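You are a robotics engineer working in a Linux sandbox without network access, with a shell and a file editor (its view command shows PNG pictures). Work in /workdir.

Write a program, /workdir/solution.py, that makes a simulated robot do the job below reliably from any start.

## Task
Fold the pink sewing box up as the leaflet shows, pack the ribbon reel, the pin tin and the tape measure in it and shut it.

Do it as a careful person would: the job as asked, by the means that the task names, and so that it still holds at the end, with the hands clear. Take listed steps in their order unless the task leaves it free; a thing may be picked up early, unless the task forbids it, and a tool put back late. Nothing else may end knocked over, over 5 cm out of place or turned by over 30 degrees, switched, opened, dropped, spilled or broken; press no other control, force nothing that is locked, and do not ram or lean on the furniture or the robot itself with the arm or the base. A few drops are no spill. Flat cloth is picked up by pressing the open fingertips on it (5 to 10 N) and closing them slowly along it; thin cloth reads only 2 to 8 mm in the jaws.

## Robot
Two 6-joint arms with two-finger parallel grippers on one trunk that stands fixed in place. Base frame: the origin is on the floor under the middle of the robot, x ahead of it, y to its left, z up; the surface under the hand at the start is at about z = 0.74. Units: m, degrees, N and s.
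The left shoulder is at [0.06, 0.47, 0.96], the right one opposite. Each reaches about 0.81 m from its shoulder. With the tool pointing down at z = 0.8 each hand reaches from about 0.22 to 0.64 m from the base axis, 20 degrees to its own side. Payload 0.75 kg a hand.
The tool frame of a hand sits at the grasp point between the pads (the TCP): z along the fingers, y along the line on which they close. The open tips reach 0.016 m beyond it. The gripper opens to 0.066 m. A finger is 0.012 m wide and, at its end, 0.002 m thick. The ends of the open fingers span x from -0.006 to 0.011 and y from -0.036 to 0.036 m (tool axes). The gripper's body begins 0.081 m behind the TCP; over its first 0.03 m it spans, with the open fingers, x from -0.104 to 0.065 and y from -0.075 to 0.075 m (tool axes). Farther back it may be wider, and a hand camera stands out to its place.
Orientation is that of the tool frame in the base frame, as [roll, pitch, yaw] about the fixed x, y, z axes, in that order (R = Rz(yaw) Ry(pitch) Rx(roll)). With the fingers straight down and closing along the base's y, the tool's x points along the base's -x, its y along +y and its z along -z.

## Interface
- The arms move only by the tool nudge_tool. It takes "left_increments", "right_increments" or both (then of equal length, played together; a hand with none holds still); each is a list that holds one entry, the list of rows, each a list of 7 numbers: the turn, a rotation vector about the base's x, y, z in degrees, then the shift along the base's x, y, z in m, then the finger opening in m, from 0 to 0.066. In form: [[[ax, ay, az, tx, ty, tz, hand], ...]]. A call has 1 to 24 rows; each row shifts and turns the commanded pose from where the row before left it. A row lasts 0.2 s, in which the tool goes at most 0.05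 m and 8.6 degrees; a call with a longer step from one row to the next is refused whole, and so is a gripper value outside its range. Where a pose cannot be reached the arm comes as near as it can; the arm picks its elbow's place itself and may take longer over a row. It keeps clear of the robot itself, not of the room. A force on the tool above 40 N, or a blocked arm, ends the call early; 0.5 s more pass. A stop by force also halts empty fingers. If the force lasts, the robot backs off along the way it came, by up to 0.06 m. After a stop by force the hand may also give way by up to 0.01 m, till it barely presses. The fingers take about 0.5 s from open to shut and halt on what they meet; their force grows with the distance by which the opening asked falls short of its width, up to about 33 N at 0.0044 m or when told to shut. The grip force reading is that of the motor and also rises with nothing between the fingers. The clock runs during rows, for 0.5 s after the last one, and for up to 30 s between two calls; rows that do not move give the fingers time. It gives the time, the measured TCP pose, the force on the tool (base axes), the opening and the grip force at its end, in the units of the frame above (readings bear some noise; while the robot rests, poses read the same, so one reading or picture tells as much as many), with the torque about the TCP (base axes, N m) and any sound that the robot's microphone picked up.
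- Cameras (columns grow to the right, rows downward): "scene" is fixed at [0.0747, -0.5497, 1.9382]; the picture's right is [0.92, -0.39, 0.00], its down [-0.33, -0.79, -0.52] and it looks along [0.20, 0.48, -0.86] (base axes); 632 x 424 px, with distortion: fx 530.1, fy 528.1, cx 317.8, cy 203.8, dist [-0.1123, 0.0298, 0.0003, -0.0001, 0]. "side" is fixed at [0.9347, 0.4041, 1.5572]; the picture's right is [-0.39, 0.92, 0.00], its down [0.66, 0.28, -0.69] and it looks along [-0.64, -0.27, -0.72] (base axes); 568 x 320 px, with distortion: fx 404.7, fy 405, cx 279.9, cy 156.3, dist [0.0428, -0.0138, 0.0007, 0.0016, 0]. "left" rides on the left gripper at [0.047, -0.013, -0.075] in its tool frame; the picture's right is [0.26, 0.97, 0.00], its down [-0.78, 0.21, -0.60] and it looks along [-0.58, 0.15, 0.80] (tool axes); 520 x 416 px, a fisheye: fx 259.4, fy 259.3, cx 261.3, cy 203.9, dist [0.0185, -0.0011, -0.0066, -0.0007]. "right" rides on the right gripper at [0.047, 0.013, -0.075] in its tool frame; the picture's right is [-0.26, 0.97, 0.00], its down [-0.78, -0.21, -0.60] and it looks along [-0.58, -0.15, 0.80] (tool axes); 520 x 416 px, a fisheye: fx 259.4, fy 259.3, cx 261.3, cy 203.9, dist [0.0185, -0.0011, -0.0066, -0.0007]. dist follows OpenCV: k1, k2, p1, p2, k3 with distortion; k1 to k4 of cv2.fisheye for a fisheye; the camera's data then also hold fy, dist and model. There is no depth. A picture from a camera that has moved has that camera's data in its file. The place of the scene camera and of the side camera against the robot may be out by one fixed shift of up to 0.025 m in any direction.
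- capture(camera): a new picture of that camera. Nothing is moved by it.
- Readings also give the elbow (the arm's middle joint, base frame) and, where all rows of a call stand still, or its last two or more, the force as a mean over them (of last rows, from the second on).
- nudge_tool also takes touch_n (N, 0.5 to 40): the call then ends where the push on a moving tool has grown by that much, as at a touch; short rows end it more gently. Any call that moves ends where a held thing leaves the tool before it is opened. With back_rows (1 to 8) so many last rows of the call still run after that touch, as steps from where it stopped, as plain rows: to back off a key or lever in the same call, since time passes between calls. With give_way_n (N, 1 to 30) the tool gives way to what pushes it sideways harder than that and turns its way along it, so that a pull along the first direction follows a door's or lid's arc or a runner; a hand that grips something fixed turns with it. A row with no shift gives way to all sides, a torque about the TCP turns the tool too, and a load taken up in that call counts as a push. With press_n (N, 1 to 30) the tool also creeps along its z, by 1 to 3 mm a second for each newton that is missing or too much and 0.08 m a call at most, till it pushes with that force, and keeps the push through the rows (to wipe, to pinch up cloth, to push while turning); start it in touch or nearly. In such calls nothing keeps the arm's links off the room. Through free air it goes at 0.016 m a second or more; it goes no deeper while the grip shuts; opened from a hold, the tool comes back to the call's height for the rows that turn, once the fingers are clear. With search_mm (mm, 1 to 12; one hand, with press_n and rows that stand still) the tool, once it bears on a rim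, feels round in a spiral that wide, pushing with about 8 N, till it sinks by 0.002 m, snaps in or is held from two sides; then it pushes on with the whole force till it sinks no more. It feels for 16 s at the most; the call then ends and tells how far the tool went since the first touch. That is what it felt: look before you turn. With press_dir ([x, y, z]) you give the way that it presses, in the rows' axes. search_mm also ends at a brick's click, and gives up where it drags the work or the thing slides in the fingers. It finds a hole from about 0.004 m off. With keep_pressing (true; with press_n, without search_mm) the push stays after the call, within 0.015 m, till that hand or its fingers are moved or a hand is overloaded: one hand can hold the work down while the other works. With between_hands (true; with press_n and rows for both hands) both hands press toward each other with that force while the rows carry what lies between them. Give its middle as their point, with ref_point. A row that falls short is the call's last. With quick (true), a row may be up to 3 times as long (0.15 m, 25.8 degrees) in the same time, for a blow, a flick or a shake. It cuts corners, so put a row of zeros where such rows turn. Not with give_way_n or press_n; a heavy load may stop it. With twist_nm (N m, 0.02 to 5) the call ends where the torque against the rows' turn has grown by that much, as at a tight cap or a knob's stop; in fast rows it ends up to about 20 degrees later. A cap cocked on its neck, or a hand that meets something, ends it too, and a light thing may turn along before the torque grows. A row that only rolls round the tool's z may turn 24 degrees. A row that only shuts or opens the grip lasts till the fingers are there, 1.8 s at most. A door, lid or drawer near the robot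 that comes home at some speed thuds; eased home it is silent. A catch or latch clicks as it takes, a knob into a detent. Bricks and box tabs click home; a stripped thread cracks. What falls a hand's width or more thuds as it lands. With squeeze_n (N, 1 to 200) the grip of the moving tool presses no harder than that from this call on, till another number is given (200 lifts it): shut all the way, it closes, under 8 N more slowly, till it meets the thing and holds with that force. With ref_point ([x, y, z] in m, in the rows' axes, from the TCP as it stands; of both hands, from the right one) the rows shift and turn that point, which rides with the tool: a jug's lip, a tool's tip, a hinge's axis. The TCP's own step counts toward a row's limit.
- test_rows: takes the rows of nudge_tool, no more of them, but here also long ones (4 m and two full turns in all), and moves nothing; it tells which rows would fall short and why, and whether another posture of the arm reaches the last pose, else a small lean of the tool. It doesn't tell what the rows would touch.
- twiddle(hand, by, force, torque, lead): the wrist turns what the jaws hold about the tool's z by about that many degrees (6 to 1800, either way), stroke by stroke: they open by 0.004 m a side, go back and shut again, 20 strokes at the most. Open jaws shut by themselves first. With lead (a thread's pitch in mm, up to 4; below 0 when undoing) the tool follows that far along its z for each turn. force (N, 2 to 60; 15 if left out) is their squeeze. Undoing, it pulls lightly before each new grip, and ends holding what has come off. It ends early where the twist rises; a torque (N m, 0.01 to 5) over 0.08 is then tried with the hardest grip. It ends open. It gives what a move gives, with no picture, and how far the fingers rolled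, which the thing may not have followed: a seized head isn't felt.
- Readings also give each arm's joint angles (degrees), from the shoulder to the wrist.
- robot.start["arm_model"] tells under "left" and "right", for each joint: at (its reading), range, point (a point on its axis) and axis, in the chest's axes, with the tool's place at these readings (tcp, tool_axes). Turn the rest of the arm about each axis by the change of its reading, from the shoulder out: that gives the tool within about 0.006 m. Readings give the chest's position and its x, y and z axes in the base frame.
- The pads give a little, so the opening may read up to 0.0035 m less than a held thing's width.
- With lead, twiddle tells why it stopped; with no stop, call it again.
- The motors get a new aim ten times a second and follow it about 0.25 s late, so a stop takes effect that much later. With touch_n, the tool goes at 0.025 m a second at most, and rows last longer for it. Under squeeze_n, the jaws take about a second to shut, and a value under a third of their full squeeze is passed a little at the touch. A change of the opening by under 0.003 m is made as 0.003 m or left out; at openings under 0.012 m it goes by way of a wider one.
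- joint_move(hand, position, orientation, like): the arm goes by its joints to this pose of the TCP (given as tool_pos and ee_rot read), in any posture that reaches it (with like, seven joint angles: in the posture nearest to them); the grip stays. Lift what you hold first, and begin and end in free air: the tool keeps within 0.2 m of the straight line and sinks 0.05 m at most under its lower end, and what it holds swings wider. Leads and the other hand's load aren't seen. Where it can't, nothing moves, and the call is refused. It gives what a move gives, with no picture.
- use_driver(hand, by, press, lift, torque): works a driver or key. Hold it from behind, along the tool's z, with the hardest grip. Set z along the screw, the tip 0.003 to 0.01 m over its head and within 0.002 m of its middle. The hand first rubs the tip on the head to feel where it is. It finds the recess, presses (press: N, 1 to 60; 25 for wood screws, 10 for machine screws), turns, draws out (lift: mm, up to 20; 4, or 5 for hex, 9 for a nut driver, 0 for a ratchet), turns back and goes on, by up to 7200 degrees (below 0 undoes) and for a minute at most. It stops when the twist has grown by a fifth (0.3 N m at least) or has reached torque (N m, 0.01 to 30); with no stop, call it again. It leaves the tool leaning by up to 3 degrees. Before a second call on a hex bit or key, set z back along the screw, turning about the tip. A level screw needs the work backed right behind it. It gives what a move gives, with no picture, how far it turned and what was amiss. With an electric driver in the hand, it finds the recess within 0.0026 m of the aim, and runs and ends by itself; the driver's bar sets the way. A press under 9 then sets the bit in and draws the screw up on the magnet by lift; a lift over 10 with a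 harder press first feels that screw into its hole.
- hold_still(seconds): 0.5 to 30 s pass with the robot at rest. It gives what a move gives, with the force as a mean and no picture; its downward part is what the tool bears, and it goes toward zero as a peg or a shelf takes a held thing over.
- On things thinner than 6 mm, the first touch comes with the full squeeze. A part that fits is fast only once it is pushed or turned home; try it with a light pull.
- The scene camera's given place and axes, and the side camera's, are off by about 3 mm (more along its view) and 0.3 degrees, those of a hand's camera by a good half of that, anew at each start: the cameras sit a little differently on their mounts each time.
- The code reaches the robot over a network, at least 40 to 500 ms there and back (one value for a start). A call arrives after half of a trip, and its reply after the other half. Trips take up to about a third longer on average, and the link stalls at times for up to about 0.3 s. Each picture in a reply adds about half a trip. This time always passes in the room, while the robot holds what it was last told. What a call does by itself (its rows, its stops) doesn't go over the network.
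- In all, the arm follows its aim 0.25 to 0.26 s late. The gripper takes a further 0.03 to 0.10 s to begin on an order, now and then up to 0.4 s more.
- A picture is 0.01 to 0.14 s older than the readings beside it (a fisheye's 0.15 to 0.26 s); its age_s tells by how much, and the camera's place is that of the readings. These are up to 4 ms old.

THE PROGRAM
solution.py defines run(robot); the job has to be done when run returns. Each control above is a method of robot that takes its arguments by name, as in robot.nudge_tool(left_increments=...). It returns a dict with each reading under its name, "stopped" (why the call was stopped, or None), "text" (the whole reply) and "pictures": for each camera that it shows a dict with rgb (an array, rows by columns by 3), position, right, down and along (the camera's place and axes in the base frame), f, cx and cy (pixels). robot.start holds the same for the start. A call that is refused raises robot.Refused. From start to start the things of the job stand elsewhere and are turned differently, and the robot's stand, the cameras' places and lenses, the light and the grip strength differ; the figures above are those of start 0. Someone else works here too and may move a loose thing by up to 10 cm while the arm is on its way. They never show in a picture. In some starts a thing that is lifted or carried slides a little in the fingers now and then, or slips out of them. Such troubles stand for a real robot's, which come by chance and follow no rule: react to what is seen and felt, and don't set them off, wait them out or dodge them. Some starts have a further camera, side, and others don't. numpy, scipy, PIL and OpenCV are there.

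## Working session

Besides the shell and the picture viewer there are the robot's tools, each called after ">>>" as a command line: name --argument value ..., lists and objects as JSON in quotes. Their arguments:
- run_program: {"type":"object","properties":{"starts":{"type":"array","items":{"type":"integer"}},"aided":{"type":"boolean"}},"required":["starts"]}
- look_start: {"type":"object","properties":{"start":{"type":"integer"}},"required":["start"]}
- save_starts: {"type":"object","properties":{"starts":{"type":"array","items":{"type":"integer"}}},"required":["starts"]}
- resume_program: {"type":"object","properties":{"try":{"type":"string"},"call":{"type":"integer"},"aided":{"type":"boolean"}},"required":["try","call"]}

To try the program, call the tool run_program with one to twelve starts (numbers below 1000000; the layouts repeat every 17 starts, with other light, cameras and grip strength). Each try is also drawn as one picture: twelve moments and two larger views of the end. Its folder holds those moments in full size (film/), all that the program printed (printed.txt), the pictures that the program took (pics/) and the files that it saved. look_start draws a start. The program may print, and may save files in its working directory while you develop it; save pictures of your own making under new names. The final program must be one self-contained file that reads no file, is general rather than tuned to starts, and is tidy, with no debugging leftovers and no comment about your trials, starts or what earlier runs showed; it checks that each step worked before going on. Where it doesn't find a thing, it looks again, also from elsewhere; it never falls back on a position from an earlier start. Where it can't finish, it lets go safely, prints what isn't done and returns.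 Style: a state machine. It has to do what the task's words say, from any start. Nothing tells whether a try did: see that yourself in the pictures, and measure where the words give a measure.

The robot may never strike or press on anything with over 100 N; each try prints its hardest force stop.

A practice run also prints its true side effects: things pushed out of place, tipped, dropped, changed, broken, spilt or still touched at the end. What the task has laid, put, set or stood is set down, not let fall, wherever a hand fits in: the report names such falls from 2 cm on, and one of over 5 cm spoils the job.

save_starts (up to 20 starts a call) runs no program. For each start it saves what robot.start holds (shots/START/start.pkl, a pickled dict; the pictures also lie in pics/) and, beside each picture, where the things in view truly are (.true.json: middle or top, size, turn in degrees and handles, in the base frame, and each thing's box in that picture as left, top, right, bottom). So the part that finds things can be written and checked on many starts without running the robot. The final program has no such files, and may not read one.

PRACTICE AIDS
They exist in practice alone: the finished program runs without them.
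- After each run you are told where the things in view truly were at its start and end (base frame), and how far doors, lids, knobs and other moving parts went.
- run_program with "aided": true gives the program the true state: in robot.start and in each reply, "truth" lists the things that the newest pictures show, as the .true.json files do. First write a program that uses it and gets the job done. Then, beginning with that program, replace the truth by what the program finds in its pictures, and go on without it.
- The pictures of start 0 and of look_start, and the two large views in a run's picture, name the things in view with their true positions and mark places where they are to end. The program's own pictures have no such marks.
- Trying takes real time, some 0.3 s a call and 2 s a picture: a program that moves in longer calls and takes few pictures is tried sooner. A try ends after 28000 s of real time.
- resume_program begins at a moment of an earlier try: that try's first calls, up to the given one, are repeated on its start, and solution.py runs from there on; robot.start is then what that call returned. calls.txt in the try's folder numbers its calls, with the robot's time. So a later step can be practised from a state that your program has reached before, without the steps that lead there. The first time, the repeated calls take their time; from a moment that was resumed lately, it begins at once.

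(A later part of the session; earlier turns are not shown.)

```bash
cd /workdir && awk '/== call .* knee/{p=1} /== call .* recover/{p=0} /== call .* slide/{q=1} /== call .* wrap/{q=0} /== call .* knee/{q=0} p&&!q' runs/040_start7/out.txt | sed 's/time_s.*//' | cut -c1-200; grep -n "def knee" -A32 dev/steps*.py | cut -d- -f3- | cut -c1-220
```

```text
== call 299 548s knee 
   choose knee:1363 left [10 25 1 -14] 10 straight cpu 0.0 
  300 553s arrive<knee:1365 |L [1 -145 95] e[1 2 -2] F[-3 9 2] w61.4 ||
  301 554s arrive<knee:1365 |L [-1 -148 95] e[0 -1 -1] F[0 2 -6] w61.4 ||
  302 555s arrive<knee:1365 |L [0 -149 100] e[1 -2 3] F[5 -12 -3] w61.4 ||
  303 556s knee:1366 |L [10 -149 77] e[0 -2 4] F[-8 17 2] w61.4 ||
  304 558s grip_card<knee:1367 |L [11 -149 76] e[1 -2 2] F[0 -1 5] w2.0 || box+[-2 -11 2] fr:41 to:26 in:20
  305 563s knee:1368 |L [9 -144 46] e[-1 -1 4] F[4 -13 0] w1.8 || box+[1 3 -2] fr:10 to:30 in:78
  306 566s knee:1369 |L [-2 -159 93] e[0 -2 2] F[6 -17 -4] w39.8 || box+[4 -3 0] fr:28 to:14 in:42
   choose vantage<look<knee:1372 left [0 128 0] 36 reach cpu 0.0 
  307 568s travel<look<knee:1372 |L [-49 -13 278] e[0 -3 3] F[7 -15 3] w65.8 ||
  LOOK 14 v113 share 0.92 found 1038 cpu 1.6 (390 121 5.1) d(-4 -1 0.1) fr:28/28 to:42/14 in:11/42 s+:83/83 f+:82/82 b+:87/88 s-:82/82 f-:84/83 b-:87/88
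== call 336 604s wrap 
   choose wrap:1393 right [55 15 0] 21 table cpu 0.0 
   choose hold_down<wrap:1394 left [0 70 18 130] 3 hand cpu 0.1 
  337 609s arrive<hold_down<wrap:1394 |L [4 67 18] e[0 1 -1] F[0 -2 3] w29.5 ||
  338 610s arrive<hold_down<wrap:1394 |L [4 65 19] e[0 -1 0] F[1 -1 -6] w29.5 ||
  339 612s hold_down<wrap:1394 |L [4 65 8] e[0 -1 3] F[-4 9 10] w29.4 ||
  340 613s hold_down<wrap:1394 |L [3 65 8] e[0 -1 1] F[-1 1 14] w29.4 ||
  glance v131 [ 0.3 -1.2  0. ] vs truth [-3.  -2.1  0.2]
  344 618s arrive<wrap:1396 |L [3 67 8] e[0 0 1] F[-1 2 17] w29.4 |R [0 -172 55] e[0 -1 1] F[-7 -1 4] w43.0 ||
  345 620s arrive<wrap:1396 |L [3 67 8] e[0 0 1] F[-2 2 19] w29.4 |R [1 -170 53] e[0 1 0] F[-8 -2 4] w43.0 ||
  346 622s wrap:1398 |L [3 67 8] e[0 0 1] F[-2 3 20] w29.4 |R [8 -121 49] e[2 -2 1] F[0 -3 -5] w42.8 || fr:68 to:18 in:47 s+:82 f+:85
  347 625s wrap:1398 |L [3 67 8] e[0 0 1] F[-1 4 21] w29.4 |R [4 -82 68] e[-2 3 -1] F[-2 -4 -6] w56.3 || fr:86 to:15 in:42 f+:89 f-:89
  348 630s wrap:1398 |L [3 67 8] e[0 0 1] F[-1 3 18] w29.4 |R [1 -81 34] e[-4 2 -5] F[1 1 6] w32.3 || fr:89 to:28 in:112 s+:85 s-:85
  349 632s wrap:1398 |L [3 67 8] e[0 0 1] F[-2 3 18] w29.4 |R [1 -80 12] e[-5 3 -4] F[-1 0 6] w30.4 || to:32 in:118
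  350 634s clench<wrap:1401 |L [4 67 8] e[0 0 1] F[-1 3 19] w29.4 |R [2 -89 9] e[-4 1 -3] F[5 7 -5] w10.4 || to:54 in:123 s+:87 s-:87
  351 637s clench<wrap:1401 |L [4 67 8] e[0 0 1] F[-1 3 20] w29.4 |R [3 -83 13] e[-2 1 -2] F[-9 -7 3] w30.5 || to:41 in:113
  352 639s clench<wrap:1401 |L [4 68 8] e[0 1 1] F[0 3 19] w29.4 |R [4 -90 12] e[-2 0 -2] F[11 11 -6] w8.3 || to:58 in:121
  353 641s press_tabs<wrap:1402 |L [4 67 8] e[0 1 1] F[0 2 19] w29.4 |R [3 -86 31] e[-2 4 1] F[0 3 -7] w18.8 || to:45 in:115
  354 648s grip_card<press_tabs<wrap:1402 |L [4 68 8] e[0 1 1] F[0 3 20] w29.3 |R [5 -89 31] e[-1 0 1] F[-5 -3 4] w8.0 || box+[1 2 1] to:57 in:122
  355 651s press_tabs<wrap:1402 |L [4 68 8] e[0 1 1] F[0 2 18] w29.3 |R [5 -89 15] e[-1 0 4] F[-3 -1 20] w8.8 || to:61 in:119
  356 653s press_tabs<wrap:1402 |L [4 68 8] e[0 1 1] F[-1 2 22] w29.3 |R [6 -86 33] e[0 4 2] F[2 5 -6] w20.2 || to:48 in:112
  357 655s grip_card<press_tabs<wrap:1402 |L [4 68 8] e[0 1 1] F[0 2 19] w29.3 |R [6 -89 33] e[0 1 2] F[8 9 1] w8.0 || to:57 in:122
  358 659s press_tabs<wrap:1402 |L [4 68 8] e[0 1 1] F[-1 2 20] w29.3 |R [8 -89 22] e[2 1 11] F[1 2 26] w8.5 || to:61 in:119
   !! STOP 359 
  359 660s press_tabs<wrap:1402 |L [4 68 8] e[0 1 1] F[-1 3 4] w29.3 |R [3 -92 9] e[0 0 0] F[-3 -2 5] w19.3 || to:58
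   !! FAULT wrap stopped in row 2 (right hand): the force on the tool passed its limit at 40 N (the readings are from after the stop); the commanded pose is now the measured one [1402, 1427, 850, 1853
dev/steps2.py:33:def knee(g,top=112):
    g.mark('knee'); h='left'; f0=g.ang['front']; park(g,'right')
    def grip(u,t,flip,off,fw,T,back=0,**k):
        d=np.array([np.sin(rad(t)),np.cos(rad(t)),0]); w=on_panel(g,'inner',dict(front=fw,top=0.85*T,inner=0.15*T),u-back*d[0],-185-back*d[1],0,d,flip,**k); w['p']+=off*g.B[:,1]/1000; return w
    z0=spot('inner',g.ang,0,-185); fw=np.degrees(np.arcsin((z0[2]-40)/49.2)); v0=z0[1]-spot('inner',dict(front=fw,top=0.85*(90-fw),inner=0.15*(90-fw)),0,-185)[1]
    path=[(fw,90-fw),(25,80),(12,100),(6,top)]
    o=choose(g,h,[(t*0.1+abs(u-0.4*t)*0.1+(off-v0)*0.2,u,t,f,off) for u in (-10,0,10) for t in range(0,36,5) for f in (1,-1) for off in (v0,v0+8,v0+15)],lambda *o:[key(grip(*o,*path[0],25),0.06)]+[key(grip(*o,*k),0) for 
    arrive(g,h,grip(*o,*path[0],25),0.06); g.move(left=[grip(*o,*path[0],step=0.01),dict(g=0,n=4)],still=2); say(g,h,'pinched'); need(g,g.last['left_opening']>0.001,'pinch')
    g.move(left=[grip(*o,*k,F=-6*Z,step=0.008) for k in path[1:]]+[dict(n=12)],turn=4); say(g,h,'twisted'); g.snap('scene','twisted')
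    g.move(left=[grip(*o,14,92,F=[0,0,0]),grip(*o,28,60),dict(g=0.04,n=3),grip(*o,28,60,30)],turn=6); g.cal.moved(*(g.cal.boxes[-1]+[*(o[3]*g.B[:2,1]/1000),0]))
    g.move(left=[up(g,h,0.9)]); see(g,'knee',('scene','left'),front=23,top=60,inner=6)
def wrap(g,FW=86):
    g.mark('wrap'); dz=g.dz['right']; h='right'; D=-g.B[:,1]; axis=np.cross(Z,D)
    def pose(t,u,fw,s,out,gap,**k):
        """the outer fingertip s up the front wall, the inner one over the inner wall"""
        R=rv(rad(out)*axis)@g.O(t,180,0); return dict(at(g.W(*spot('front',dict(front=fw),u,-96.5-s,0))+dz*Z/1000,R,(gap/2)*np.sign(R[:,1]@D),6),g=gap/1000,**k)
    stages={'vee':[(15,72,55,44),(22,50,55,44),(35,41,55,44)],'up':[(55,39,55,44),(72,39,55,46),(FW,39,52,56)],'roll':[(FW,39,38,46),(FW,39,15,37)],'over':[(FW,37,2,34),(FW+1,30,2,32)],'down':[(FW+3,20,2,30),(90,7,2,30)]
    poses=lambda t,u:[(w['p'],w['R'],w['g']) for k in stages.values() for w in (pose(t,u,*k[0]),pose(t,u,*k[-1]))]
    t,u=choose(g,h,[(abs(t-15)*0.1+abs(u)*0.05,t,u) for t in range(0,46,5) for u in (0,-20)],poses,tag='wrap',skip=(('fear',1),('fear',-1),'front','top','inner'))
    hold(g,'left',[(0,55),(0,70),(20,70),(0,82)],0.03,poses(t,u),N=16); w=pose(t,u,*stages['vee'][0]); arrive(g,h,dict(p=w['p']-0.02*w['R'][:,2],R=w['R']),w['g'])
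    for name,k in stages.items():
        g.move(right=[pose(t,u,*x,step=0.007,F=[0,0,0] if name=='vee' else -3*D if x[2]>50 else -1*D-6*Z) for x in k],still=2,turn=4); say(g,h,name)
        need(g,name!='over' or g.arm[h].pose()[0][2]-g.arm[h].goal()[0][2]<0.014,'propped')
    g.mark('pinch')
    for it in range(5):
        if it: g.move(right=[dict(g=0.03,n=2),pose(t,u,90,7,2,30,F=-3*Z,step=0.004)],still=1)
        for k in range(3):
            e=tipuv(g,h,0,6)[2]-dz-8.5; say(g,h,'low')
            if e<2.5: break
            g.move(right=[dict(track=True,F=-(4+3*k)*Z)],still=2)
        z=tipuv(g,h,0,6)[2]
        def mid(v,out): return at(g.W(u,v,z),rv(rad(out)*axis)@g.O(t,180,0),0,6)
        g.move(right=[dict(mid(-90,2),g=0.012,n=3,F=[0,0,0]),dict(g=0)],still=4); say(g,h,'shut'); g.show('',[h])
```

```bash
cd /workdir && ls runs | tr '\n' ' '; echo; grep -l -i "knee" runs/*/printed.txt runs/*/out.txt | tr '\n' ' '; ls runs/037*
```

```text
002_start9 003_start15 003_start26 003_start9 004_start9 005_start9 006_start18 006_start33 006_start9 007_start33 007_start9 008_start9 009_start9 010_start9 011_start9 012_start9 013_start9 014_start9 015_start9 016_start9 017_start9 018_start15 019_start15 020_start15 021_start15 022_start15 023_start15 024_start15 025_start15 026_start15 027_start15 028_start15 029_start15 030_start15 031_start15 032_start15 033_start15 034_start15 035_start15 036_start15 037_start15 039_start1 039_start14 039_start16 039_start2 039_start4 039_start9 040_start14 040_start16 040_start3 040_start5 040_start7 040_start9 
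runs/028_start15/out.txt runs/029_start15/out.txt runs/030_start15/out.txt runs/040_start14/out.txt runs/040_start16/out.txt runs/040_start5/out.txt runs/040_start7/out.txt runs/040_start9/out.txt calls.txt
film
film.png
log.pkl
out.txt
pics
printed.txt
solution.py
states.pkl
```

```bash
cd /workdir && for r in 028 029 030 031; do echo "## $r"; awk '/knee/{p=1} p' runs/${r}_start15/out.txt | grep -vE "^ *(choose|arrive)" | cut -c1-230 | head -${N:-26}; done; sed -n '65,80p' dev/steps2.py | cut -c1-260
```

```text
## 028
== call 159 knee
pinched [  10.2 -142.2   72.6] err [ 0.2 -1.5  0.5] 0.002 30.0 [-4.  8.  3.]     {'ls': 79.8, 'lfe': 84.6, 'fw': 44.8, 'wt': 29.2, 'lbe': 83.1, 'iw': 14.9, 'rs': 74.0, 'rfe': 80.3, 'llw': 1.3, 'rlw': 1.3, 'rbe': 81.0} [0.396, 0.12
twisted [   6.9 -129.1   31.7] err [-3.1 -1.9 -2.5] 0.002 29.8 [-3.  7.  8.]     {'ls': 79.8, 'lfe': 84.6, 'wt': 113.7, 'lbe': 83.1, 'iw': 14.1, 'rs': 74.0, 'rfe': 80.3, 'llw': 1.3, 'rlw': 1.3, 'rbe': 81.0} [0.392, 0.13, 0.742] 10
   see knee {'ls': 79.8, 'lfe': 84.5, 'fw': 23.6, 'wt': 65.7, 'lbe': 83.1, 'iw': 5.8, 'rs': 74.0, 'rfe': 80.3, 'llw': 1.3, 'rlw': 1.3, 'rbe': 81.0} [0.395, 0.127, 0.742] 11.0 0
== call 172 shift
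   see shift {'ls': 79.8, 'lfe': 84.5, 'fw': 22.2, 'wt': 65.5, 'lbe': 83.1, 'iw': 5.8, 'rs': 74.0, 'rfe': 80.3, 'llw': 1.3, 'rlw': 1.3, 'rbe': 80.9} [0.395, 0.067, 0.742] 10.0 0
== call 180 wrap
hold t=403.5 l p [ 4.5 64.7  8.3] err [ 0.5 -1.2  3.5] [-0.1 -0.2 -0.2] F [-2.9  6.2 21.7] q [ 47  33 107 -10  24  25] o 0.0298
vee [   7.8 -141.6   44.3] err [ 2.  -2.8  0.2] 0.0389 0.0 [-8. -7.  5.]     {'ls': 79.8, 'lfe': 84.5, 'fw': 34.0, 'wt': 76.6, 'lbe': 83.1, 'iw': 6.2, 'rs': 74.0, 'rfe': 80.3, 'llw': 1.3, 'rlw': 1.3, 'rbe': 80.9} [0.396, 0.065, 0.
up [  5.7 -81.   47.8] err [-0.1 -3.5  0.4] 0.0424 1.5 [-14. -17.   8.]     {'ls': 87.0, 'lfe': 123.6, 'fw': 91.6, 'wt': 80.3, 'lbe': 83.1, 'iw': 7.3, 'rs': 86.3, 'rfe': 135.0, 'llw': 1.3, 'rlw': 1.3, 'rbe': 80.9} [0.396, 0.065, 0
down [  9.2 -78.7  50.1] err [ 3.4  4.2 21.6] 0.0396 27.5 [-18. -22.  23.]     {'ls': 88.0, 'lfe': 124.1, 'fw': 91.6, 'wt': 75.3, 'lbe': 83.1, 'iw': 16.3, 'rs': 88.5, 'rfe': 136.3, 'llw': 1.3, 'rlw': 1.3, 'rbe': 80.9} [0.398, 0.06
down2 [  9.4 -78.9  51.4] err [ 3.6 10.2 28.3] 0.0387 25.0 [-16. -18.  23.]     {'ls': 89.3, 'lfe': 125.0, 'fw': 91.7, 'wt': 77.7, 'lbe': 83.1, 'iw': 15.0, 'rs': 90.4, 'rfe': 137.7, 'llw': 1.3, 'rlw': 1.3, 'rbe': 80.9} [0.398, 0.0
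== call 193 pinch
14 [ 15.4 -87.7  52.8] err [ 9.6  5.5 33.9] 0.0173 9.1 [-6. -7. 14.]     {'ls': 91.6, 'lfe': 125.5, 'fw': 91.3, 'wt': 86.9, 'lbe': 83.0, 'iw': 6.6, 'rs': 90.9, 'rfe': 110.1, 'llw': 1.3, 'rlw': 1.3, 'rbe': 80.9} [0.398, 0.068, 0.74
   TEXT ['stopped in row 1 (left hand): the force on the tool passed its limit at 40 N (the readings are from after the stop); the commanded pose is now the measured one']
   STOP stopped in row 1 (left hand): the force on the tool passed its limit at 40 N (the readings are from after the stop); the commanded pose is now the measured one
FAULT stopped in row 1 (left hand): the force on the tool passed its limit at 40 N (the readings are from after the stop); the commanded pose is now the measured one
## 029
== call 198 knee
pinched [   2.  -184.8    6.3] err [2.  0.2 4.1] 0.0 22.8 [-1.  1.  9.]     {'ls': 84.1, 'lfe': -41.0, 'lbe': 4.3, 'rs': 83.3, 'rfe': 4.3, 'llw': 1.3, 'rlw': 1.3, 'rbe': -10.0} [0.384, 0.178, 0.742] -8.0 0
FAULT pinch
## 030
== call 202 knee
pinched [  10.8 -135.2   73.8] err [ 0.8 -2.1  0.9] 0.002 30.6 [-5. 10.  2.]     {'ls': 83.4, 'lfe': 81.4, 'fw': 46.3, 'wt': 28.5, 'lbe': 78.5, 'iw': 14.2, 'rs': 80.2, 'rfe': 77.8, 'llw': 1.3, 'rlw': 1.3, 'rbe': 67.2} [0.398, 0.12
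twisted [   9.3 -127.9   44.9] err [-0.7 -0.6  2.9] 0.002 29.7 [  5. -13.  -0.]     {'ls': 83.4, 'lfe': 81.4, 'fw': 11.3, 'wt': 92.1, 'lbe': 78.5, 'iw': 14.6, 'rs': 80.0, 'rfe': 76.1, 'llw': 1.3, 'rlw': 1.3, 'rbe': 67.1} [0.397, 0
   see knee {'ls': 83.4, 'lfe': 81.4, 'fw': 27.4, 'wt': 49.7, 'lbe': 78.5, 'iw': 5.2, 'rs': 80.0, 'rfe': 76.0, 'llw': 1.3, 'rlw': 1.3, 'rbe': 67.1} [0.401, 0.13, 0.742] 10.0 0
== call 211 shift
   see shift {'ls': 83.4, 'lfe': 81.4, 'fw': 28.2, 'wt': 49.4, 'lbe': 78.5, 'iw': 5.2, 'rs': 80.0, 'rfe': 75.9, 'llw': 1.3, 'rlw': 1.3, 'rbe': 67.1} [0.394, 0.067, 0.742] 8.0 0
== call 219 wrap
hold t=489.0 l p [ 4.1 65.9  9.3] err [ 0.1 -0.4  1. ] [-0.3 -0.3 -0.3] F [ 5.2 -8.8 16. ] q [ 48  32 112 -22  15  37] o 0.0296
vee [   9.6 -122.4   46.2] err [ 3.8 -2.8  2.3] 0.043 0.0 [-1. -4. -6.]     {'ls': 82.0, 'lfe': 85.3, 'fw': 68.8, 'wt': 53.0, 'lbe': 78.5, 'iw': 5.5, 'rs': 79.1, 'rfe': 84.3, 'llw': 1.3, 'rlw': 1.3, 'rbe': 67.1} [0.395, 0.066, 0.7
half [  1.9 -95.   58. ] err [-3.9  4.9  0.3] 0.0434 1.4 [-0. -5. -7.]     {'ls': 82.0, 'lfe': 87.9, 'fw': 81.5, 'wt': 52.7, 'lbe': 78.5, 'iw': 5.9, 'rs': 79.1, 'rfe': 87.5, 'llw': 1.3, 'rlw': 1.3, 'rbe': 67.1} [0.395, 0.066, 0.74
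up [  4.7 -86.6  60.3] err [-1.1 -1.3 -0.4] 0.0437 2.5 [ -9. -17.   6.]     {'ls': 81.7, 'lfe': 110.6, 'fw': 92.7, 'wt': 45.8, 'lbe': 78.5, 'iw': 5.4, 'rs': 79.6, 'rfe': 104.5, 'llw': 1.3, 'rlw': 1.3, 'rbe': 67.1} [0.395, 0.067, 0
roll [  7.9 -78.3  54. ] err [ 2.1 -1.9  4.8] 0.0426 0.0 [-11. -18.  10.]     {'ls': 83.3, 'lfe': 107.0, 'fw': 91.9, 'wt': 62.3, 'lbe': 78.5, 'iw': 19.7, 'rs': 83.4, 'rfe': 107.0, 'llw': 1.3, 'rlw': 1.3, 'rbe': 67.1} [0.395, 0.067
over [ 10.2 -74.4  55. ] err [ 4.4  2.5 13.7] 0.042 0.0 [-12. -19.  15.]     {'ls': 84.2, 'lfe': 106.7, 'fw': 91.8, 'wt': 58.4, 'lbe': 78.5, 'iw': 32.3, 'rs': 84.2, 'rfe': 106.7, 'llw': 1.3, 'rlw': 1.3, 'rbe': 67.1} [0.395, 0.067,
down [ 10.9 -73.7  55.4] err [ 5.1  6.3 25.2] 0.0384 8.6 [-1. -1. 31.]     {'ls': 84.9, 'lfe': 107.3, 'fw': 91.6, 'wt': 64.8, 'lbe': 78.5, 'iw': 24.1, 'rs': 84.9, 'rfe': 107.3, 'llw': 1.3, 'rlw': 1.3, 'rbe': 67.1} [0.395, 0.068, 0
FAULT propped
## 031
        g.move(right=[dict(mid(-90,2),g=0.012,n=3,F=[0,0,0]),dict(g=0)],still=4); say(g,h,'shut'); g.show('',[h])
        if g.last['right_opening']<0.0098: break
        if g.last['right_opening']>0.0135: g.move(right=[mid(-91,9)],turn=2,still=3); say(g,h,'rolled'); g.show('',[h])
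    v=tipuv(g,h,0,6)[1]; R=g.O(t,180,0)
    def over(z,**k): return dict(at(g.W(u,v,z+dz),R,0,6),**k)
    for it,N in enumerate((12,12,16,9)):
        if it: g.move(right=[dict(g=0.02,n=2,F=[0,0,0]),over(24)],still=1); g.move(right=[dict(g=0,n=3)],still=2,squeeze_n=200); say(g,h,'again')
        rep=g.move(right=[dict(g=0,n=3,F=-4*Z),over(5,F=-16*Z,step=0.003,track=True)],still=5,squeeze_n=N); say(g,h,('slid',N))
        if 'click' in rep['text'] or g.mock: break
    g.move(right=[dict(g=0.025,n=2,F=[0,0,0])],squeeze_n=200); g.go(right=[over(18)]); see(g,'wrapped',('scene','left'),front=90,top=90,inner=90)
    if g.mock: g.ang.update({(n,k):90 for n in('side','fear') for k in(1,-1)})
    need(g,g.ang['front']>84 and g.ang['top']+g.ang['inner']>168,'latch'); g.move(right=[dict(g=0,n=3),dict(F=-8*Z,n=2)],still=1); release(g,'left'); see(g,'held',('scene','left','right'))
LID=('back','lid','flap',('wing',1),('wing',-1))
def raise_lid(g,tilt=7.5):
    g.mark('raise'); h='left'; L=274; p0,R0=g.arm['right'].pose(); pivot=g.W(0,-98,0); T=rv(rad(tilt)*g.B[:,0])
    e=Edge(g,h,[(0,370.5),(25,370.5)],90,36,[(15,22),(-26,22),(-80,195),(-280,255)])
```

```bash
cd /workdir && cat > sec.sh <<'EOF'
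#!/bin/bash
# sec.sh RUN_START 'step regex' [nth]: prints the log of a step, without arrivals
awk -v pat="$2" -v nth="${3:-0}" '/^== /{p=0; if ($0 ~ "s "pat) {n++; p=(nth==0||n==nth)}} p' /workdir/runs/$1/out.txt | grep -vE "${X:-arrive<|travel<|choose vantage|hold_down<|lift_off<|glance}" | sed -E "s/time_s.*//; s/found [0-9]* cpu [0-9.]*//; s/: the force on the tool.*//; s/ cpu [0-9.]+//; ${S:-}" | cut -c1-${W:-190}
EOF
chmod +x sec.sh; for s in 5 9 14 16; do echo "### $s"; ./sec.sh 040_start$s knee | grep -v "knee:1366"; done; for s in 14 16; do echo "### $s"; S='s/\|L [^|]*//' ./sec.sh 040_start$s wrap; done
```

```text
### 5
== call 332 568s knee 
   choose knee:1363 left [10 15 1 -14] 14 reach 
  337 578s grip_card<knee:1367 |L [8 -149 73] e[-2 0 1] F[-3 6 3] w2.0 || box+[-1 -11 2] fr:40 to:29 in:19
  338 583s knee:1368 |L [6 -144 43] e[-4 0 1] F[6 -11 0] w1.8 || box+[1 4 -2] fr:8 to:31 in:79
  339 587s knee:1369 |L [1 -159 95] e[-1 -1 2] F[0 2 -7] w39.8 || box+[4 -4 1] fr:27 to:15 in:42
  LOOK 16 v129 share 0.85  (368 122 2.2) d(-0 -4 -0.8) fr:22/27 to:31/15 in:31/42 s+:84/84 f+:82/82 b+:87/87 s-:83/83 f-:85/84 b-:95/95
### 9
== call 325 527s knee 
   choose knee:1363 left [10 25 1 -14] 14 reach 
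  330 536s grip_card<knee:1367 |L [10 -146 77] e[0 0 2] F[-5 14 3] w1.9 || box+[0 -12 1] fr:43 to:27 in:18
  331 540s knee:1368 |L [9 -142 44] e[-1 0 2] F[4 -12 0] w1.9 || box+[0 2 0] fr:7 to:32 in:78
  332 544s knee:1369 |L [-2 -156 92] e[0 1 1] F[3 -7 -5] w40.0 || box+[3 -2 -1] fr:26 to:15 in:41
  LOOK 15 v120 share 0.89  (368 114 7.2) d(3 -2 0.2) fr:24/26 to:58/15 in:-4/41 s+:84/84 f+:79/82 b+:89/88 s-:83/82 f-:87/87 b-:94/93
### 14
== call 246 463s knee 
   choose knee:1363 left [10 20 1 -13] 13 reach 
  251 475s grip_card<knee:1367 |L [11 -145 73] e[1 0 -2] F[-9 14 2] w2.1 || box+[-2 -10 1] fr:43 to:26 in:20
  252 480s knee:1368 |L [7 -140 40] e[-3 2 -2] F[8 -12 0] w1.9 || box+[0 6 -2] fr:7 to:34 in:76
  253 483s knee:1369 |L [-1 -155 92] e[-1 1 0] F[7 -14 -4] w39.9 || box+[3 -2 0] fr:25 to:16 in:41
  LOOK 11 v89 share 0.85  (398 130 2.0) d(6 -8 -0.0) fr:25/25 to:42/16 in:13/41 s+:82/82 f+:79/80 b+:89/88 s-:82/82 f-:87/86 b-:87/87
### 16
== call 306 513s knee 
   choose knee:1363 left [10 35 1 -15] 12 things 
  311 522s grip_card<knee:1367 |L [12 -151 79] e[2 -1 7] F[6 -14 -1] w2.2 || box+[-1 -15 1] fr:44 to:24 in:19
  312 527s knee:1368 |L [9 -144 45] e[-1 0 3] F[5 -12 -2] w2.0 || box+[0 7 -1] fr:8 in:86
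  313 530s knee:1369 |L [-7 -159 91] e[1 -1 3] F[7 -20 -5] w40.0 || box+[4 -1 0] fr:25 to:11 in:46
  LOOK 13 v105 share 0.74  (404 121 2.5) d(-5 1 -0.5) fr:23/25 to:43/11 in:14/46 s+:84/85 f+:83/83 b+:89/93 s-:87/85 f-:89/87 b-:90/92
### 14
== call 286 526s wrap 
   choose wrap:1393 right [47 15 0] 7 things 
  295 543s wrap:1398 |R [7 -118 45] e[2 -1 2] F[-1 -1 -4] w44.5 || fr:38
  296 546s wrap:1398 |R [6 -78 73] e[0 4 9] F[0 -4 -3] w56.7 || fr:90 in:31 f+:91 f-:91
  297 551s wrap:1398 |R [7 -80 53] e[1 4 18] F[-8 -6 23] w47.7 || fr:81 in:87 f+:88 f-:88
   !! FAULT wrap the inner wall did not turn over [1400]
== call 319 582s wrap 
   choose wrap:1393 right [47 15 0] 7 things 
  329 602s wrap:1398 |R [10 -119 49] e[4 -2 6] F[-2 -2 -4] w42.8 || fr:76 to:15 in:54 f+:86
  330 604s wrap:1398 |R [4 -81 66] e[-2 2 2] F[-3 -4 -5] w56.1 || fr:90 to:12 in:50 f+:90 f-:90
  331 608s wrap:1398 |R [4 -83 41] e[-2 1 5] F[-2 -2 15] w32.5 || to:25 in:100
  332 611s wrap:1398 |R [9 -83 27] e[3 0 15] F[-5 -7 20] w31.7 || to:31 in:109 s+:85 s-:85
   !! STOP 333 
  334 615s clench<wrap:1401 |R [11 -83 11] e[3 1 -1] F[-16 -13 5] w31.3 || box+[2 0 0] in:116
  334 615s clench<wrap:1401 |R [11 -83 11] e[3 1 -1] F[-16 -13 5] w31.3 ||
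  335 618s clench<wrap:1401 |R [12 -93 10] e[7 -3 -1] F[4 1 -6] w8.4 || to:57 in:122 s+:88 s-:88
  336 619s press_tabs<wrap:1402 |R [11 -89 28] e[6 4 0] F[0 1 -8] w19.1 || to:42 in:118
  337 621s grip_card<press_tabs<wrap:1402 |R [12 -93 28] e[6 0 0] F[11 7 -1] w9.0 || to:54 in:123
  338 625s press_tabs<wrap:1402 |R [13 -93 25] e[7 0 16] F[-4 -4 29] w8.4 || to:60 in:119
  339 626s press_tabs<wrap:1402 |R [9 -89 28] e[4 4 0] F[0 0 -8] w20.6 || to:45 in:113
  340 628s grip_card<press_tabs<wrap:1402 |R [11 -93 28] e[5 0 0] F[9 6 -6] w8.2 || to:57 in:122
  341 632s press_tabs<wrap:1402 |R [12 -93 22] e[7 0 14] F[-1 -2 26] w8.4 || to:60 in:119
   !! STOP 342 
  342 633s press_tabs<wrap:1402 |R [6 -95 6] e[0 0 0] F[3 4 5] w18.1 || to:57
   !! FAULT wrap stopped in row 2 (right hand)
### 16
== call 345 566s wrap 
   choose wrap:1393 right [47 15 0] 11 things 
  355 581s wrap:1398 |R [7 -119 44] e[1 -2 0] F[-2 -2 -6] w44.3 || fr:37
  356 584s wrap:1398 |R [7 -80 72] e[1 3 7] F[2 -3 -4] w56.5 || fr:90 in:36 f+:90
  357 588s wrap:1398 |R [7 -80 54] e[1 3 18] F[-5 -4 22] w47.5 || fr:82 in:88
   !! FAULT wrap the inner wall did not turn over [1400]
== call 377 614s wrap 
   choose wrap:1393 right [47 15 0] 10 things 
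  387 630s wrap:1398 |R [9 -119 49] e[4 -2 5] F[-2 -3 -3] w43.0 || fr:81 to:8 in:64
  388 633s wrap:1398 |R [5 -82 65] e[-1 0 0] F[-4 -6 -5] w56.9 || fr:90 in:58 f-:91
  389 637s wrap:1398 |R [3 -84 35] e[-3 0 -1] F[0 -1 9] w32.4 || to:18 in:114
  390 639s wrap:1398 |R [7 -84 18] e[1 -1 5] F[-1 -2 10] w32.4 || to:28 in:117
  391 640s clench<wrap:1401 |R [6 -84 14] e[0 -1 1] F[-8 -8 9] w31.1 ||
  392 643s clench<wrap:1401 |R [7 -94 12] e[1 -4 -2] F[9 6 -5] w8.6 || to:56 in:123 s+:88 s-:88
  393 644s press_tabs<wrap:1402 |R [5 -91 31] e[-1 4 2] F[-1 0 -7] w19.3 || to:42 in:117
  394 646s grip_card<press_tabs<wrap:1402 |R [5 -94 30] e[0 0 2] F[-1 -1 4] w8.8 || box+[0 2 1] to:54 in:123
  395 649s press_tabs<wrap:1402 |R [4 -95 10] e[-2 0 0] F[6 6 18] w8.6 || to:60 in:119
  396 651s press_tabs<wrap:1402 |R [6 -91 29] e[0 4 1] F[-1 1 -6] w19.3 || to:47 in:112
  397 653s grip_card<press_tabs<wrap:1402 |R [7 -94 29] e[1 0 1] F[7 5 -1] w8.3 || to:57 in:122
  398 656s press_tabs<wrap:1402 |R [5 -94 14] e[0 0 4] F[-1 2 18] w8.6 || to:60 in:119
   !! STOP 399 
  399 657s press_tabs<wrap:1402 |R [3 -97 7] e[0 0 0] F[-5 -4 5] w20.0 || to:58
   !! FAULT wrap stopped in row 2 (right hand)
```

```bash
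cd /workdir && for r in $(grep -l -i "click" runs/0[0-3]*/out.txt runs/0[0-3]*/printed.txt); do echo "## $r"; grep -E "^(vee|up|roll|over|down|shut|rolled|again|low|\('slid)|click" $r | python3 -c "
import sys,re
for l in sys.stdin:
    m=dict(re.findall(r\"'(fw|wt|iw|lfe|rfe|ls|rs)': ([-0-9.]+)\",l)); print(re.sub(' +',' ',l.split('{')[0])[:90].rstrip(),' '.join(k+':'+m[k] for k in ('fw','wt','iw','ls','rs') if k in m))
" | tail -16; done 2>/dev/null | tail -60; grep -B6 "== call 202 knee" runs/030_start15/out.txt | cut -c1-250 | tail -3;  grep -A2 "== call 202 knee" runs/030_start15/out.txt | cut -c1-200
```

```text
## runs/033_start15/out.txt
vee [ 8.7 -121.8 45.7] err [ 2.9 -2.2 1.8] 0.0429 0.0 [-2. -3. -6.] fw:67.8 wt:55.7 iw:5.5 ls:82.0 rs:79.1
up [ 4.1 -85.2 62.1] err [-1.7 -0.5 -2.4] 0.0568 1.3 [-0. -6. -7.] fw:86.9 wt:47.8 iw:5.5 ls:81.9 rs:79.1
roll [ 4.3 -84.9 45.4] err [-1.5 -1.7 -2.4] 0.038 0.9 [ -8. -10. 6.] fw:85.2 wt:89.4 iw:12.8 ls:89.0 rs:89.6
over [ 4. -84.7 35.2] err [-1.7 -1.1 0.5] 0.0321 0.1 [-3. -4. 9.] fw:88.0 wt:97.8 iw:29.7 ls:90.2 rs:90.6
down [ 2.8 -84.2 9.7] err [-3. -1.1 -2.1] 0.0306 4.4 [-3. -5. -2.] fw:88.6 wt:96.7 iw:56.2 ls:90.2 rs:90.6
low [ 2.8 -84.2 9.7] err [-3. -1.1 -2.1] 0.0306 4.4 [-3. -5. -2.] fw:88.6 wt:96.7 iw:56.2 ls:90.2 rs:90.6
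shut [ 9.7 -89.6 16.3] err [3.9 0.5 6.6] 0.013 22.0 [ 6. 5. -9.] fw:89.4 wt:70.9 iw:103.4 ls:89.4 rs:90.4
low [ 8.6 -81.4 20.1] err [2.8 1.7 8.3] 0.0298 0.3 [-10. -12. 3.] fw:89.4 wt:70.8 iw:103.5 ls:89.3 rs:90.4
low [ 8.7 -81.4 20. ] err [2.9 1.7 8.3] 0.0298 0.0 [-5. -5. 3.] fw:89.4 wt:70.9 iw:103.3 ls:89.3 rs:90.4
low [ 4.5 -84.5 12.9] err [-1.3 -1.5 1.1] 0.0298 0.1 [-1. -0. 4.] fw:89.4 wt:70.9 iw:103.1 ls:89.3 rs:90.4
shut [ 7.8 -86.3 19.7] err [2. 3.7 6.7] 0.0088 27.4 [11. 15. -8.] fw:89.8 wt:74.1 iw:106.2 ls:88.7 rs:90.4
 TEXT ['heard: click, click'] 
## runs/035_start15/out.txt
up [ 4. -85.3 61.9] err [-1.8 -0.6 -2.6] 0.0569 1.5 [ 0. -6. -8.] fw:86.8 wt:48.2 iw:5.5 ls:81.9 rs:79.1
roll [ 4.2 -84.9 45.4] err [-1.6 -1.7 -2.4] 0.038 0.7 [ -7. -10. 6.] fw:85.0 wt:89.5 iw:12.9 ls:89.0 rs:89.6
over [ 3.6 -85.3 33.9] err [-2.2 -1.7 -0.8] 0.0322 0.2 [-4. -5. 8.] fw:88.0 wt:97.2 iw:32.8 ls:90.1 rs:90.1
down [ 0.3 -84.9 6.2] err [-5.5 -1.8 -5.5] 0.0298 1.6 [-2. -1. 5.] fw:88.6 wt:97.1 iw:57.5 ls:90.1 rs:90.1
low [ 0.3 -84.9 6.2] err [-5.5 -1.8 -5.5] 0.0298 1.6 [-2. -1. 5.] fw:88.6 wt:97.1 iw:57.5 ls:90.1 rs:90.1
shut [ 4.5 -93.6 6.3] err [-1.3 -3.5 -0. ] 0.0085 23.8 [ 5. 7. -5.] fw:90.0 wt:70.5 iw:109.6 ls:89.7 rs:90.1
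('slid', 12) [ 4.2 -93.3 5.2] err [-1.6 0.3 -2.6] 0.0086 12.9 [-0. 1. 11.] fw:89.8 wt:75.9 iw:104.4 ls:89.7 rs:90.1
again [ 7. -93.7 28.6] err [ 1.2 -0.1 1.8] 0.0085 30.1 [11. 13. -0.] fw:89.7 wt:79.8 iw:100.6 ls:88.8 rs:89.8
 TEXT ['heard: click, click'] 
('slid', 12) [ 1.2 -93.6 4.9] err [-4.6 -0. -2.9] 0.0088 10.3 [-1. 2. 15.] fw:89.6 wt:81.5 iw:99.0 ls:88.8 rs:89.8
vee1 [ 84.1 235.2 142.2] err [2.1 0.7 1.5] 0.0472 0.0 [15. -0. -3.] fw:90.1 wt:81.9 iw:98.7 ls:88.9 rs:89.7
vee2 [ 64.5 228.4 147.8] err [2.5 0.1 1.2] 0.023 0.1 [14. -1. -3.] fw:90.1 wt:81.9 iw:98.6 ls:88.9 rs:89.7
vee1 [-83.8 245.2 128.1] err [-1.8 0.6 -1.9] 0.0468 0.1 [-6. 1. -1.] fw:90.4 wt:81.9 iw:98.6 ls:88.9 rs:89.7
vee2 [-63.5 239.6 135.4] err [-1.5 0.7 -0.8] 0.0254 0.0 [-8. 1. 1.] fw:90.4 wt:81.9 iw:98.6 ls:88.9 rs:89.7
vee1 [ -0.3 312.3 57.1] err [-0.3 0.1 -0.2] 0.0478 0.0 [4. 3. 2.] fw:90.2 wt:82.0 iw:98.6 ls:88.9 rs:89.7
vee2 [ -0.6 289.4 58.9] err [-0.6 0.8 0.2] 0.0248 0.1 [4. 1. 3.] fw:90.2 wt:82.0 iw:98.6 ls:88.9 rs:89.7
off [-0.6 59.3] dz 1.2 F [ 9.  9. -6.]     {'ls': 83.4, 'lfe': 81.9, 'fw': 46.1, 'wt': 14.2, 'lbe': 78.8, 'iw': 4.2, 'rs': 80.8, 'rfe': 78.3, 'llw': 1.3, 'rlw': 1.3, 'rbe': 67.4} [0.399, 0.128, 0.741] 10.0 0
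   see front {'ls': 83.4, 'lfe': 81.9, 'fw': 46.0, 'wt': 14.2, 'lbe': 78.8, 'iw': 4.2, 'rs': 80.8, 'rfe': 78.2, 'llw': 1.3, 'rlw': 1.3, 'rbe': 67.4} [0.398, 0.128, 0.742] 10.0 0
== call 202 knee
== call 202 knee
  choose knee left [10.  30.   1.   1.6] 10 ok
pinched [  10.8 -135.2   73.8] err [ 0.8 -2.1  0.9] 0.002 30.6 [-5. 10.  2.]     {'ls': 83.4, 'lfe': 81.4, 'fw': 46.3, 'wt': 28.5, 'lbe': 78.5, 'iw': 14.2, 'rs': 80.2, 'rfe': 77.8, 'llw': 1.3, 'rlw': 
```

```bash
cd /workdir && for s in 3 7 9 14; do echo "### $s"; X='arrive<|travel<|choose vantage|lift_off<|glance|LOOK' S='s/ w[0-9.]+//g; s/<side_edge//' ./sec.sh 040_start$s "side -1" 1 | head -12; done; ./sec.sh 040_start7 "side -1" 2 | head -8
```

```text
### 3
== call 115 180s side -1 
   choose __init__<side:1245 right [[-141 -20] 16 28 90] 13 reach 
   choose hold_down<side:1247 left [0 50 42 112] 11 hand 
  119 191s hold_down<side:1247 |L [3 44 11] e[1 -2 4] F[-7 8 16] || box+[1 -3 0]
  120 192s hold_down<side:1247 |L [3 44 10] e[1 -2 1] F[-1 -1 25] ||
  127 200s land<side:1249 |L [1 46 10] e[1 -2 0] F[-1 -1 24] |R [-119 -12 16] e[1 3 7] F[-4 -7 12] ||
  128 202s side:1250 |L [1 46 10] e[1 -2 1] F[3 2 24] |R [-108 -15 16] e[-3 0 0] F[-17 -15 8] ||
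  129 205s side:1251 |L [3 48 10] e[3 0 1] F[2 2 26] |R [-75 -18 52] e[13 -3 8] F[-6 2 -7] || box+[3 2 1] s-:68
  130 208s side:1254 |L [3 48 10] e[3 0 0] F[2 2 20] |R [-41 -16 48] e[-5 -1 4] F[-24 -21 15] || s-:119
   !! STOP 131 
  131 209s side:1260 |L [4 49 11] e[4 1 1] F[1 0 1] |R [-42 -13 48] e[0 0 0] F[7 9 2] || box+[6 3 1] s-:110
   !! FAULT side -1 stopped in row 3 (right hand)
### 7
== call 123 207s side -1 
   choose __init__<side:1245 right [[-141 -20] 16 24 90] 11 reach 
   choose hold_down<side:1247 left [0 50 48 93] 12 hand 
  126 218s hold_down<side:1247 |L [2 43 12] e[2 -3 4] F[-5 3 12] ||
  127 219s hold_down<side:1247 |L [3 45 12] e[3 -1 1] F[-1 -2 22] ||
  134 228s land<side:1249 |L [4 46 11] e[3 -1 1] F[1 -1 24] |R [-119 -12 16] e[1 2 8] F[-8 -12 14] ||
  135 231s side:1250 |L [0 44 11] e[-1 -3 0] F[3 -3 23] |R [-106 -15 16] e[-1 -1 0] F[-16 -15 8] ||
  136 233s side:1251 |L [0 44 11] e[-1 -2 1] F[3 -3 20] |R [-62 -24 55] e[27 -9 12] F[-9 -9 2] || box+[22 9 6]
  137 236s side:1254 |L [0 45 12] e[0 -2 1] F[1 0 24] |R [-29 -22 39] e[7 -7 -5] F[-12 -11 3] ||
  139 247s side:1262 |L [4 47 12] e[3 0 1] F[0 -1 22] |R [-87 -14 127] e[0 0 1] F[1 0 -5] ||
### 9
== call 166 250s side -1 
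   choose __init__<side:1245 right [[-141 -60] 12 48 90] 7 stand 
   choose hold_down<side:1247 left [0 50 18 122] 11 straight 
  169 256s hold_down<side:1247 |L [3 45 8] e[0 0 3] F[2 -1 19] ||
  170 258s hold_down<side:1247 |L [3 45 8] e[0 0 1] F[5 -4 24] ||
  176 265s land<side:1249 |L [0 46 7] e[-1 1 1] F[5 -5 22] |R [-119 -54 16] e[1 2 8] F[-10 -16 16] ||
  177 267s side:1250 |L [0 46 7] e[-1 1 1] F[13 -7 24] |R [-109 -56 15] e[-5 0 0] F[-20 -17 14] ||
  178 270s side:1251 |L [2 49 8] e[2 3 1] F[11 -2 28] |R [-73 -59 51] e[15 -3 7] F[-6 0 -6] || box+[5 4 2] s-:66
  179 272s side:1254 |L [2 49 8] e[1 3 1] F[5 0 28] |R [-30 -59 47] e[6 -3 3] F[-10 -6 8] || s-:130
  180 274s side:1260 |L [2 49 8] e[1 3 1] F[6 1 28] |R [-27 -59 43] e[4 -3 1] F[-12 -5 9] || s-:136 f-:-2 b-:-2
  181 275s side:1260 |L [2 49 8] e[1 3 1] F[5 1 27] |R [-26 -59 42] e[5 -3 1] F[-12 -6 11] || s-:139 f-:-8 b-:-8
  183 286s side:1262 |L [1 49 8] e[1 3 1] F[6 -1 30] |R [-85 -56 125] e[2 0 0] F[0 0 -7] || s-:82 f-:-0 b-:-0
### 14
== call 116 202s side -1 
   choose __init__<side:1245 right [[-141 -20] 16 44 90] 11 straight 
   choose hold_down<side:1247 left [0 50 24 131] 10 straight 
  119 210s hold_down<side:1247 |L [3 45 7] e[0 -1 2] F[-7 8 9] ||
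  120 211s hold_down<side:1247 |L [3 45 8] e[0 -1 1] F[-1 2 18] ||
  126 220s land<side:1249 |L [3 46 7] e[0 0 1] F[-1 1 19] |R [-118 -15 18] e[2 1 7] F[-7 -11 12] ||
  127 222s side:1250 |L [2 46 7] e[-1 0 1] F[6 1 19] |R [-106 -17 17] e[-1 -2 0] F[-16 -12 10] ||
  128 224s side:1251 |L [4 48 7] e[1 1 1] F[5 1 19] |R [-67 -23 57] e[22 -8 12] F[-6 0 -5] || box+[3 2 1] s-:76
  129 228s side:1254 |L [4 48 7] e[1 1 1] F[7 0 21] |R [-29 -21 47] e[8 -5 2] F[-13 -11 7] || s-:134
  130 230s side:1260 |L [4 48 7] e[1 1 1] F[8 -1 20] |R [-27 -21 45] e[6 -5 1] F[-12 -8 9] || s-:138 f-:-8 b-:-7
  132 240s side:1262 |L [3 48 7] e[0 1 1] F[0 2 23] |R [-86 -15 133] e[2 0 5] F[5 5 -5] || s-:82 f-:-1 b-:-1
== call 159 276s side -1 
   choose __init__<side_edge<side:1245 right [[-141 -20] 16 28 90] 10 stand 
  171 298s land<side:1249 |L [0 44 11] e[0 -3 0] F[0 -1 24] w39.8 |R [-119 -14 16] e[1 1 8] F[-10 -17 16] w66.0 ||
  172 300s side:1250 |L [0 44 11] e[0 -3 0] F[6 0 22] w39.8 |R [-106 -15 16] e[-1 -1 0] F[-17 -16 11] w66.0 ||
  173 303s side:1251 |L [2 46 11] e[3 -1 1] F[7 -1 22] w39.4 |R [-70 -18 55] e[18 -3 12] F[-7 0 -6] w66.0 || box+[4 3 1] s-:72
  174 306s side:1254 |L [2 46 11] e[3 -1 1] F[4 -1 23] w39.4 |R [-31 -16 47] e[5 -1 3] F[-10 -8 8] w66.0 || s-:131
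  175 308s side:1260 |L [2 46 11] e[3 -1 1] F[3 -1 21] w39.4 |R [-29 -16 44] e[3 -1 1] F[-12 -7 9] w66.0 || s-:137 f-:-4 b-:-4
  176 310s side:1260 |L [2 46 11] e[3 -1 1] F[3 0 22] w39.4 |R [-28 -16 44] e[2 -1 2] F[-11 -5 11] w66.0 || f-:-7 b-:-7
```

```bash
cd /workdir && X='arrive<|travel<|choose vantage|lift_off<|glance|LOOK|hold_down<wrap.* \|' ./sec.sh 040_start9 "wrap" 1 | tail -9;  X='travel<|choose vantage|lift_off<|glance|LOOK' S='s/ w[0-9.]+//g' ./sec.sh 040_start5 "ears back" 1 | grep -E "choose|box\+|b[+-]:"; X='travel<|choose vantage|lift_off<|glance|LOOK' S='s/ w[0-9.]+//g' ./sec.sh 040_start7 "ears" | grep -E "choose|box\+|[bf][+-]:"; grep -hE "LOOK" runs/040_start16/out.txt | sed 's/share/sh/; s/found [0-9]* cpu [0-9.]*//' | cut -c1-170 | sed -n '4,13p'
```

```text
  392 628s grip_card<press_tabs<wrap:1402 |L [6 66 8] e[3 0 1] F[-1 9 27] w29.5 |R [4 -92 30] e[-2 0 2] F[-1 0 0] w8.4 || box+[2 1 1] in:123
  393 632s press_tabs<wrap:1402 |L [6 67 8] e[4 0 1] F[-2 10 27] w29.5 |R [7 -91 24] e[2 1 14] F[-6 -5 27] w8.7 || in:119
  394 633s press_tabs<wrap:1402 |L [6 66 8] e[3 0 1] F[-2 9 30] w29.5 |R [4 -88 29] e[-2 4 1] F[-1 0 -8] w20.1 || in:113
  395 635s grip_card<press_tabs<wrap:1402 |L [6 66 8] e[4 0 1] F[-1 8 28] w29.5 |R [5 -92 29] e[-1 0 1] F[-6 -5 -8] w8.7 || in:122 s+:88
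  396 638s press_tabs<wrap:1402 |L [6 66 8] e[4 0 1] F[-1 8 29] w29.8 |R [6 -91 11] e[0 0 2] F[4 3 12] w9.3 || in:119
  397 640s press_tabs<wrap:1402 |L [6 66 8] e[4 0 1] F[0 8 28] w29.8 |R [3 -88 32] e[-3 4 3] F[6 8 -6] w20.1 || in:111
   !! STOP 398 
  398 640s grip_card<press_tabs<wrap:1402 |L [6 66 8] e[4 0 1] F[-1 4 4] w30.1 |R [4 -91 32] e[0 0 0] F[-4 -6 2] w10.2 || box+[2 1 1] in:123
   !! FAULT wrap stopped in row 2 (left hand)
   choose ears:1291 left [15 127 0] 31 straight 
   choose ears:1291 left [10 127 0] 11 stand 
   choose hold_down<ears:1296 right [0 -45 48 -93] 10 things 
  227 368s ears:1300 |L [69 65 34] e[1 2 -1] F[-8 8 4] |R [3 -39 11] e[3 2 1] F[3 4 14] || b+:149
  229 377s ears:1303 |L [68 124 97] e[0 -2 -3] F[-1 0 -7] |R [3 -39 11] e[3 2 1] F[3 4 14] || s+:83 b+:87
  232 385s ears:1300 |L [-57 67 34] e[6 2 1] F[-4 15 8] |R [3 -39 11] e[3 2 1] F[2 3 14] || box+[14 -20 -3] s-:85 b-:144
  234 394s ears:1303 |L [-62 124 99] e[3 -1 -1] F[0 2 -7] |R [3 -39 11] e[3 2 1] F[2 4 14] || s-:81 b-:86
   choose ears:1291 left [10 129 0] 45 straight 
   choose ears:1291 left [10 114 0] 13 straight 
   choose hold_down<ears:1296 right [0 -45 48 -94] 11 things 
  224 391s ears:1300 |L [69 66 35] e[1 2 0] F[-9 9 3] |R [1 -39 13] e[1 2 1] F[0 -1 16] || b+:149
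  226 400s ears:1303 |L [71 127 99] e[2 1 -1] F[-1 2 -6] |R [1 -39 13] e[1 2 1] F[1 1 17] || s+:82 b+:88
  230 408s ears:1300 |L [-68 64 36] e[2 2 0] F[-4 7 6] |R [1 -39 13] e[1 2 1] F[1 0 16] || s-:89 b-:151
  232 417s ears:1303 |L [-69 128 98] e[1 1 -2] F[0 1 -9] |R [1 -39 13] e[1 2 1] F[0 1 16] || s-:81 b-:89
   choose ears:1291 right [35 -124 45] 9 reach 
   choose ears:1291 right [10 -124 0] 14 reach 
   choose hold_down<ears:1296 left [0 60 12 174] 12 hand 
  250 447s ears:1300 |L [6 59 7] e[1 -1 1] F[-2 1 17] |R [70 -65 36] e[1 0 -1] F[-11 -12 4] || s+:77 f+:140
  252 456s ears:1303 |L [6 59 7] e[1 -1 1] F[-1 2 17] |R [73 -128 102] e[1 0 2] F[0 0 -6] || f+:82
  256 465s ears:1300 |L [6 59 7] e[1 -1 1] F[-1 1 17] |R [-63 -69 40] e[5 -2 3] F[-8 -15 3] || s-:92 f-:141
  258 474s ears:1303 |L [6 59 7] e[1 -1 1] F[0 2 17] |R [-68 -126 104] e[2 0 4] F[0 -1 -5] || s-:83 f-:84
  LOOK 3 v44 sh 0.70  (455 126 7.0) d(-4 1 -0.0) s+:11/12 s-:9/8
  LOOK 4 v51 sh 0.79  (455 127 7.1) d(-4 1 0.1) s+:87/86 f+:-12/-11 b+:-12/-11 s-:9/8
  LOOK 5 v58 sh 0.80  (457 129 7.7) d(-3 1 -0.3) s+:87/86 f+:-13/-11 b+:-12/-11 s-:85/85 f-:0/-6 b-:-1/-6
  LOOK 6 v65 sh 0.74  (403 135 2.7) d(-5 1 -0.3) s+:86/86 f+:-13/-11 b+:-12/-11 s-:86/85 f-:0/-6 b-:-1/-6
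  LOOK 7 v72 sh 0.79  (402 134 3.1) d(-4 2 0.1) s+:82/82 f+:-14/-11 b+:83/87 s-:87/85 f-:0/-6 b-:82/84
  LOOK 8 v79 sh 0.76  (402 134 3.1) d(-4 2 0.1) s+:80/80 f+:-13/-11 b+:89/93 s-:80/80 f-:0/-6 b-:89/92
  LOOK 9 v86 sh 0.77  (402 134 3.2) d(-4 1 0.2) s+:79/79 f+:84/83 b+:89/93 s-:82/81 f-:90/88 b-:90/92
  LOOK 10 v90 sh 0.78  (398 132 3.0) d(-4 1 -0.0) s+:87/87 f+:84/83 b+:89/93 s-:82/81 f-:90/88 b-:90/92
  LOOK 11 v94 sh 0.80  (400 131 2.8) d(-4 1 -0.2) s+:87/87 f+:84/83 b+:90/93 s-:86/85 f-:89/88 b-:91/92
  LOOK 12 v101 sh 0.76  (401 131 2.9) d(-5 2 -0.1) fr:52/48 to:1/9 s+:85/85 f+:83/83 b+:90/93 s-:86/85 f-:88/88 b-:91/92
```

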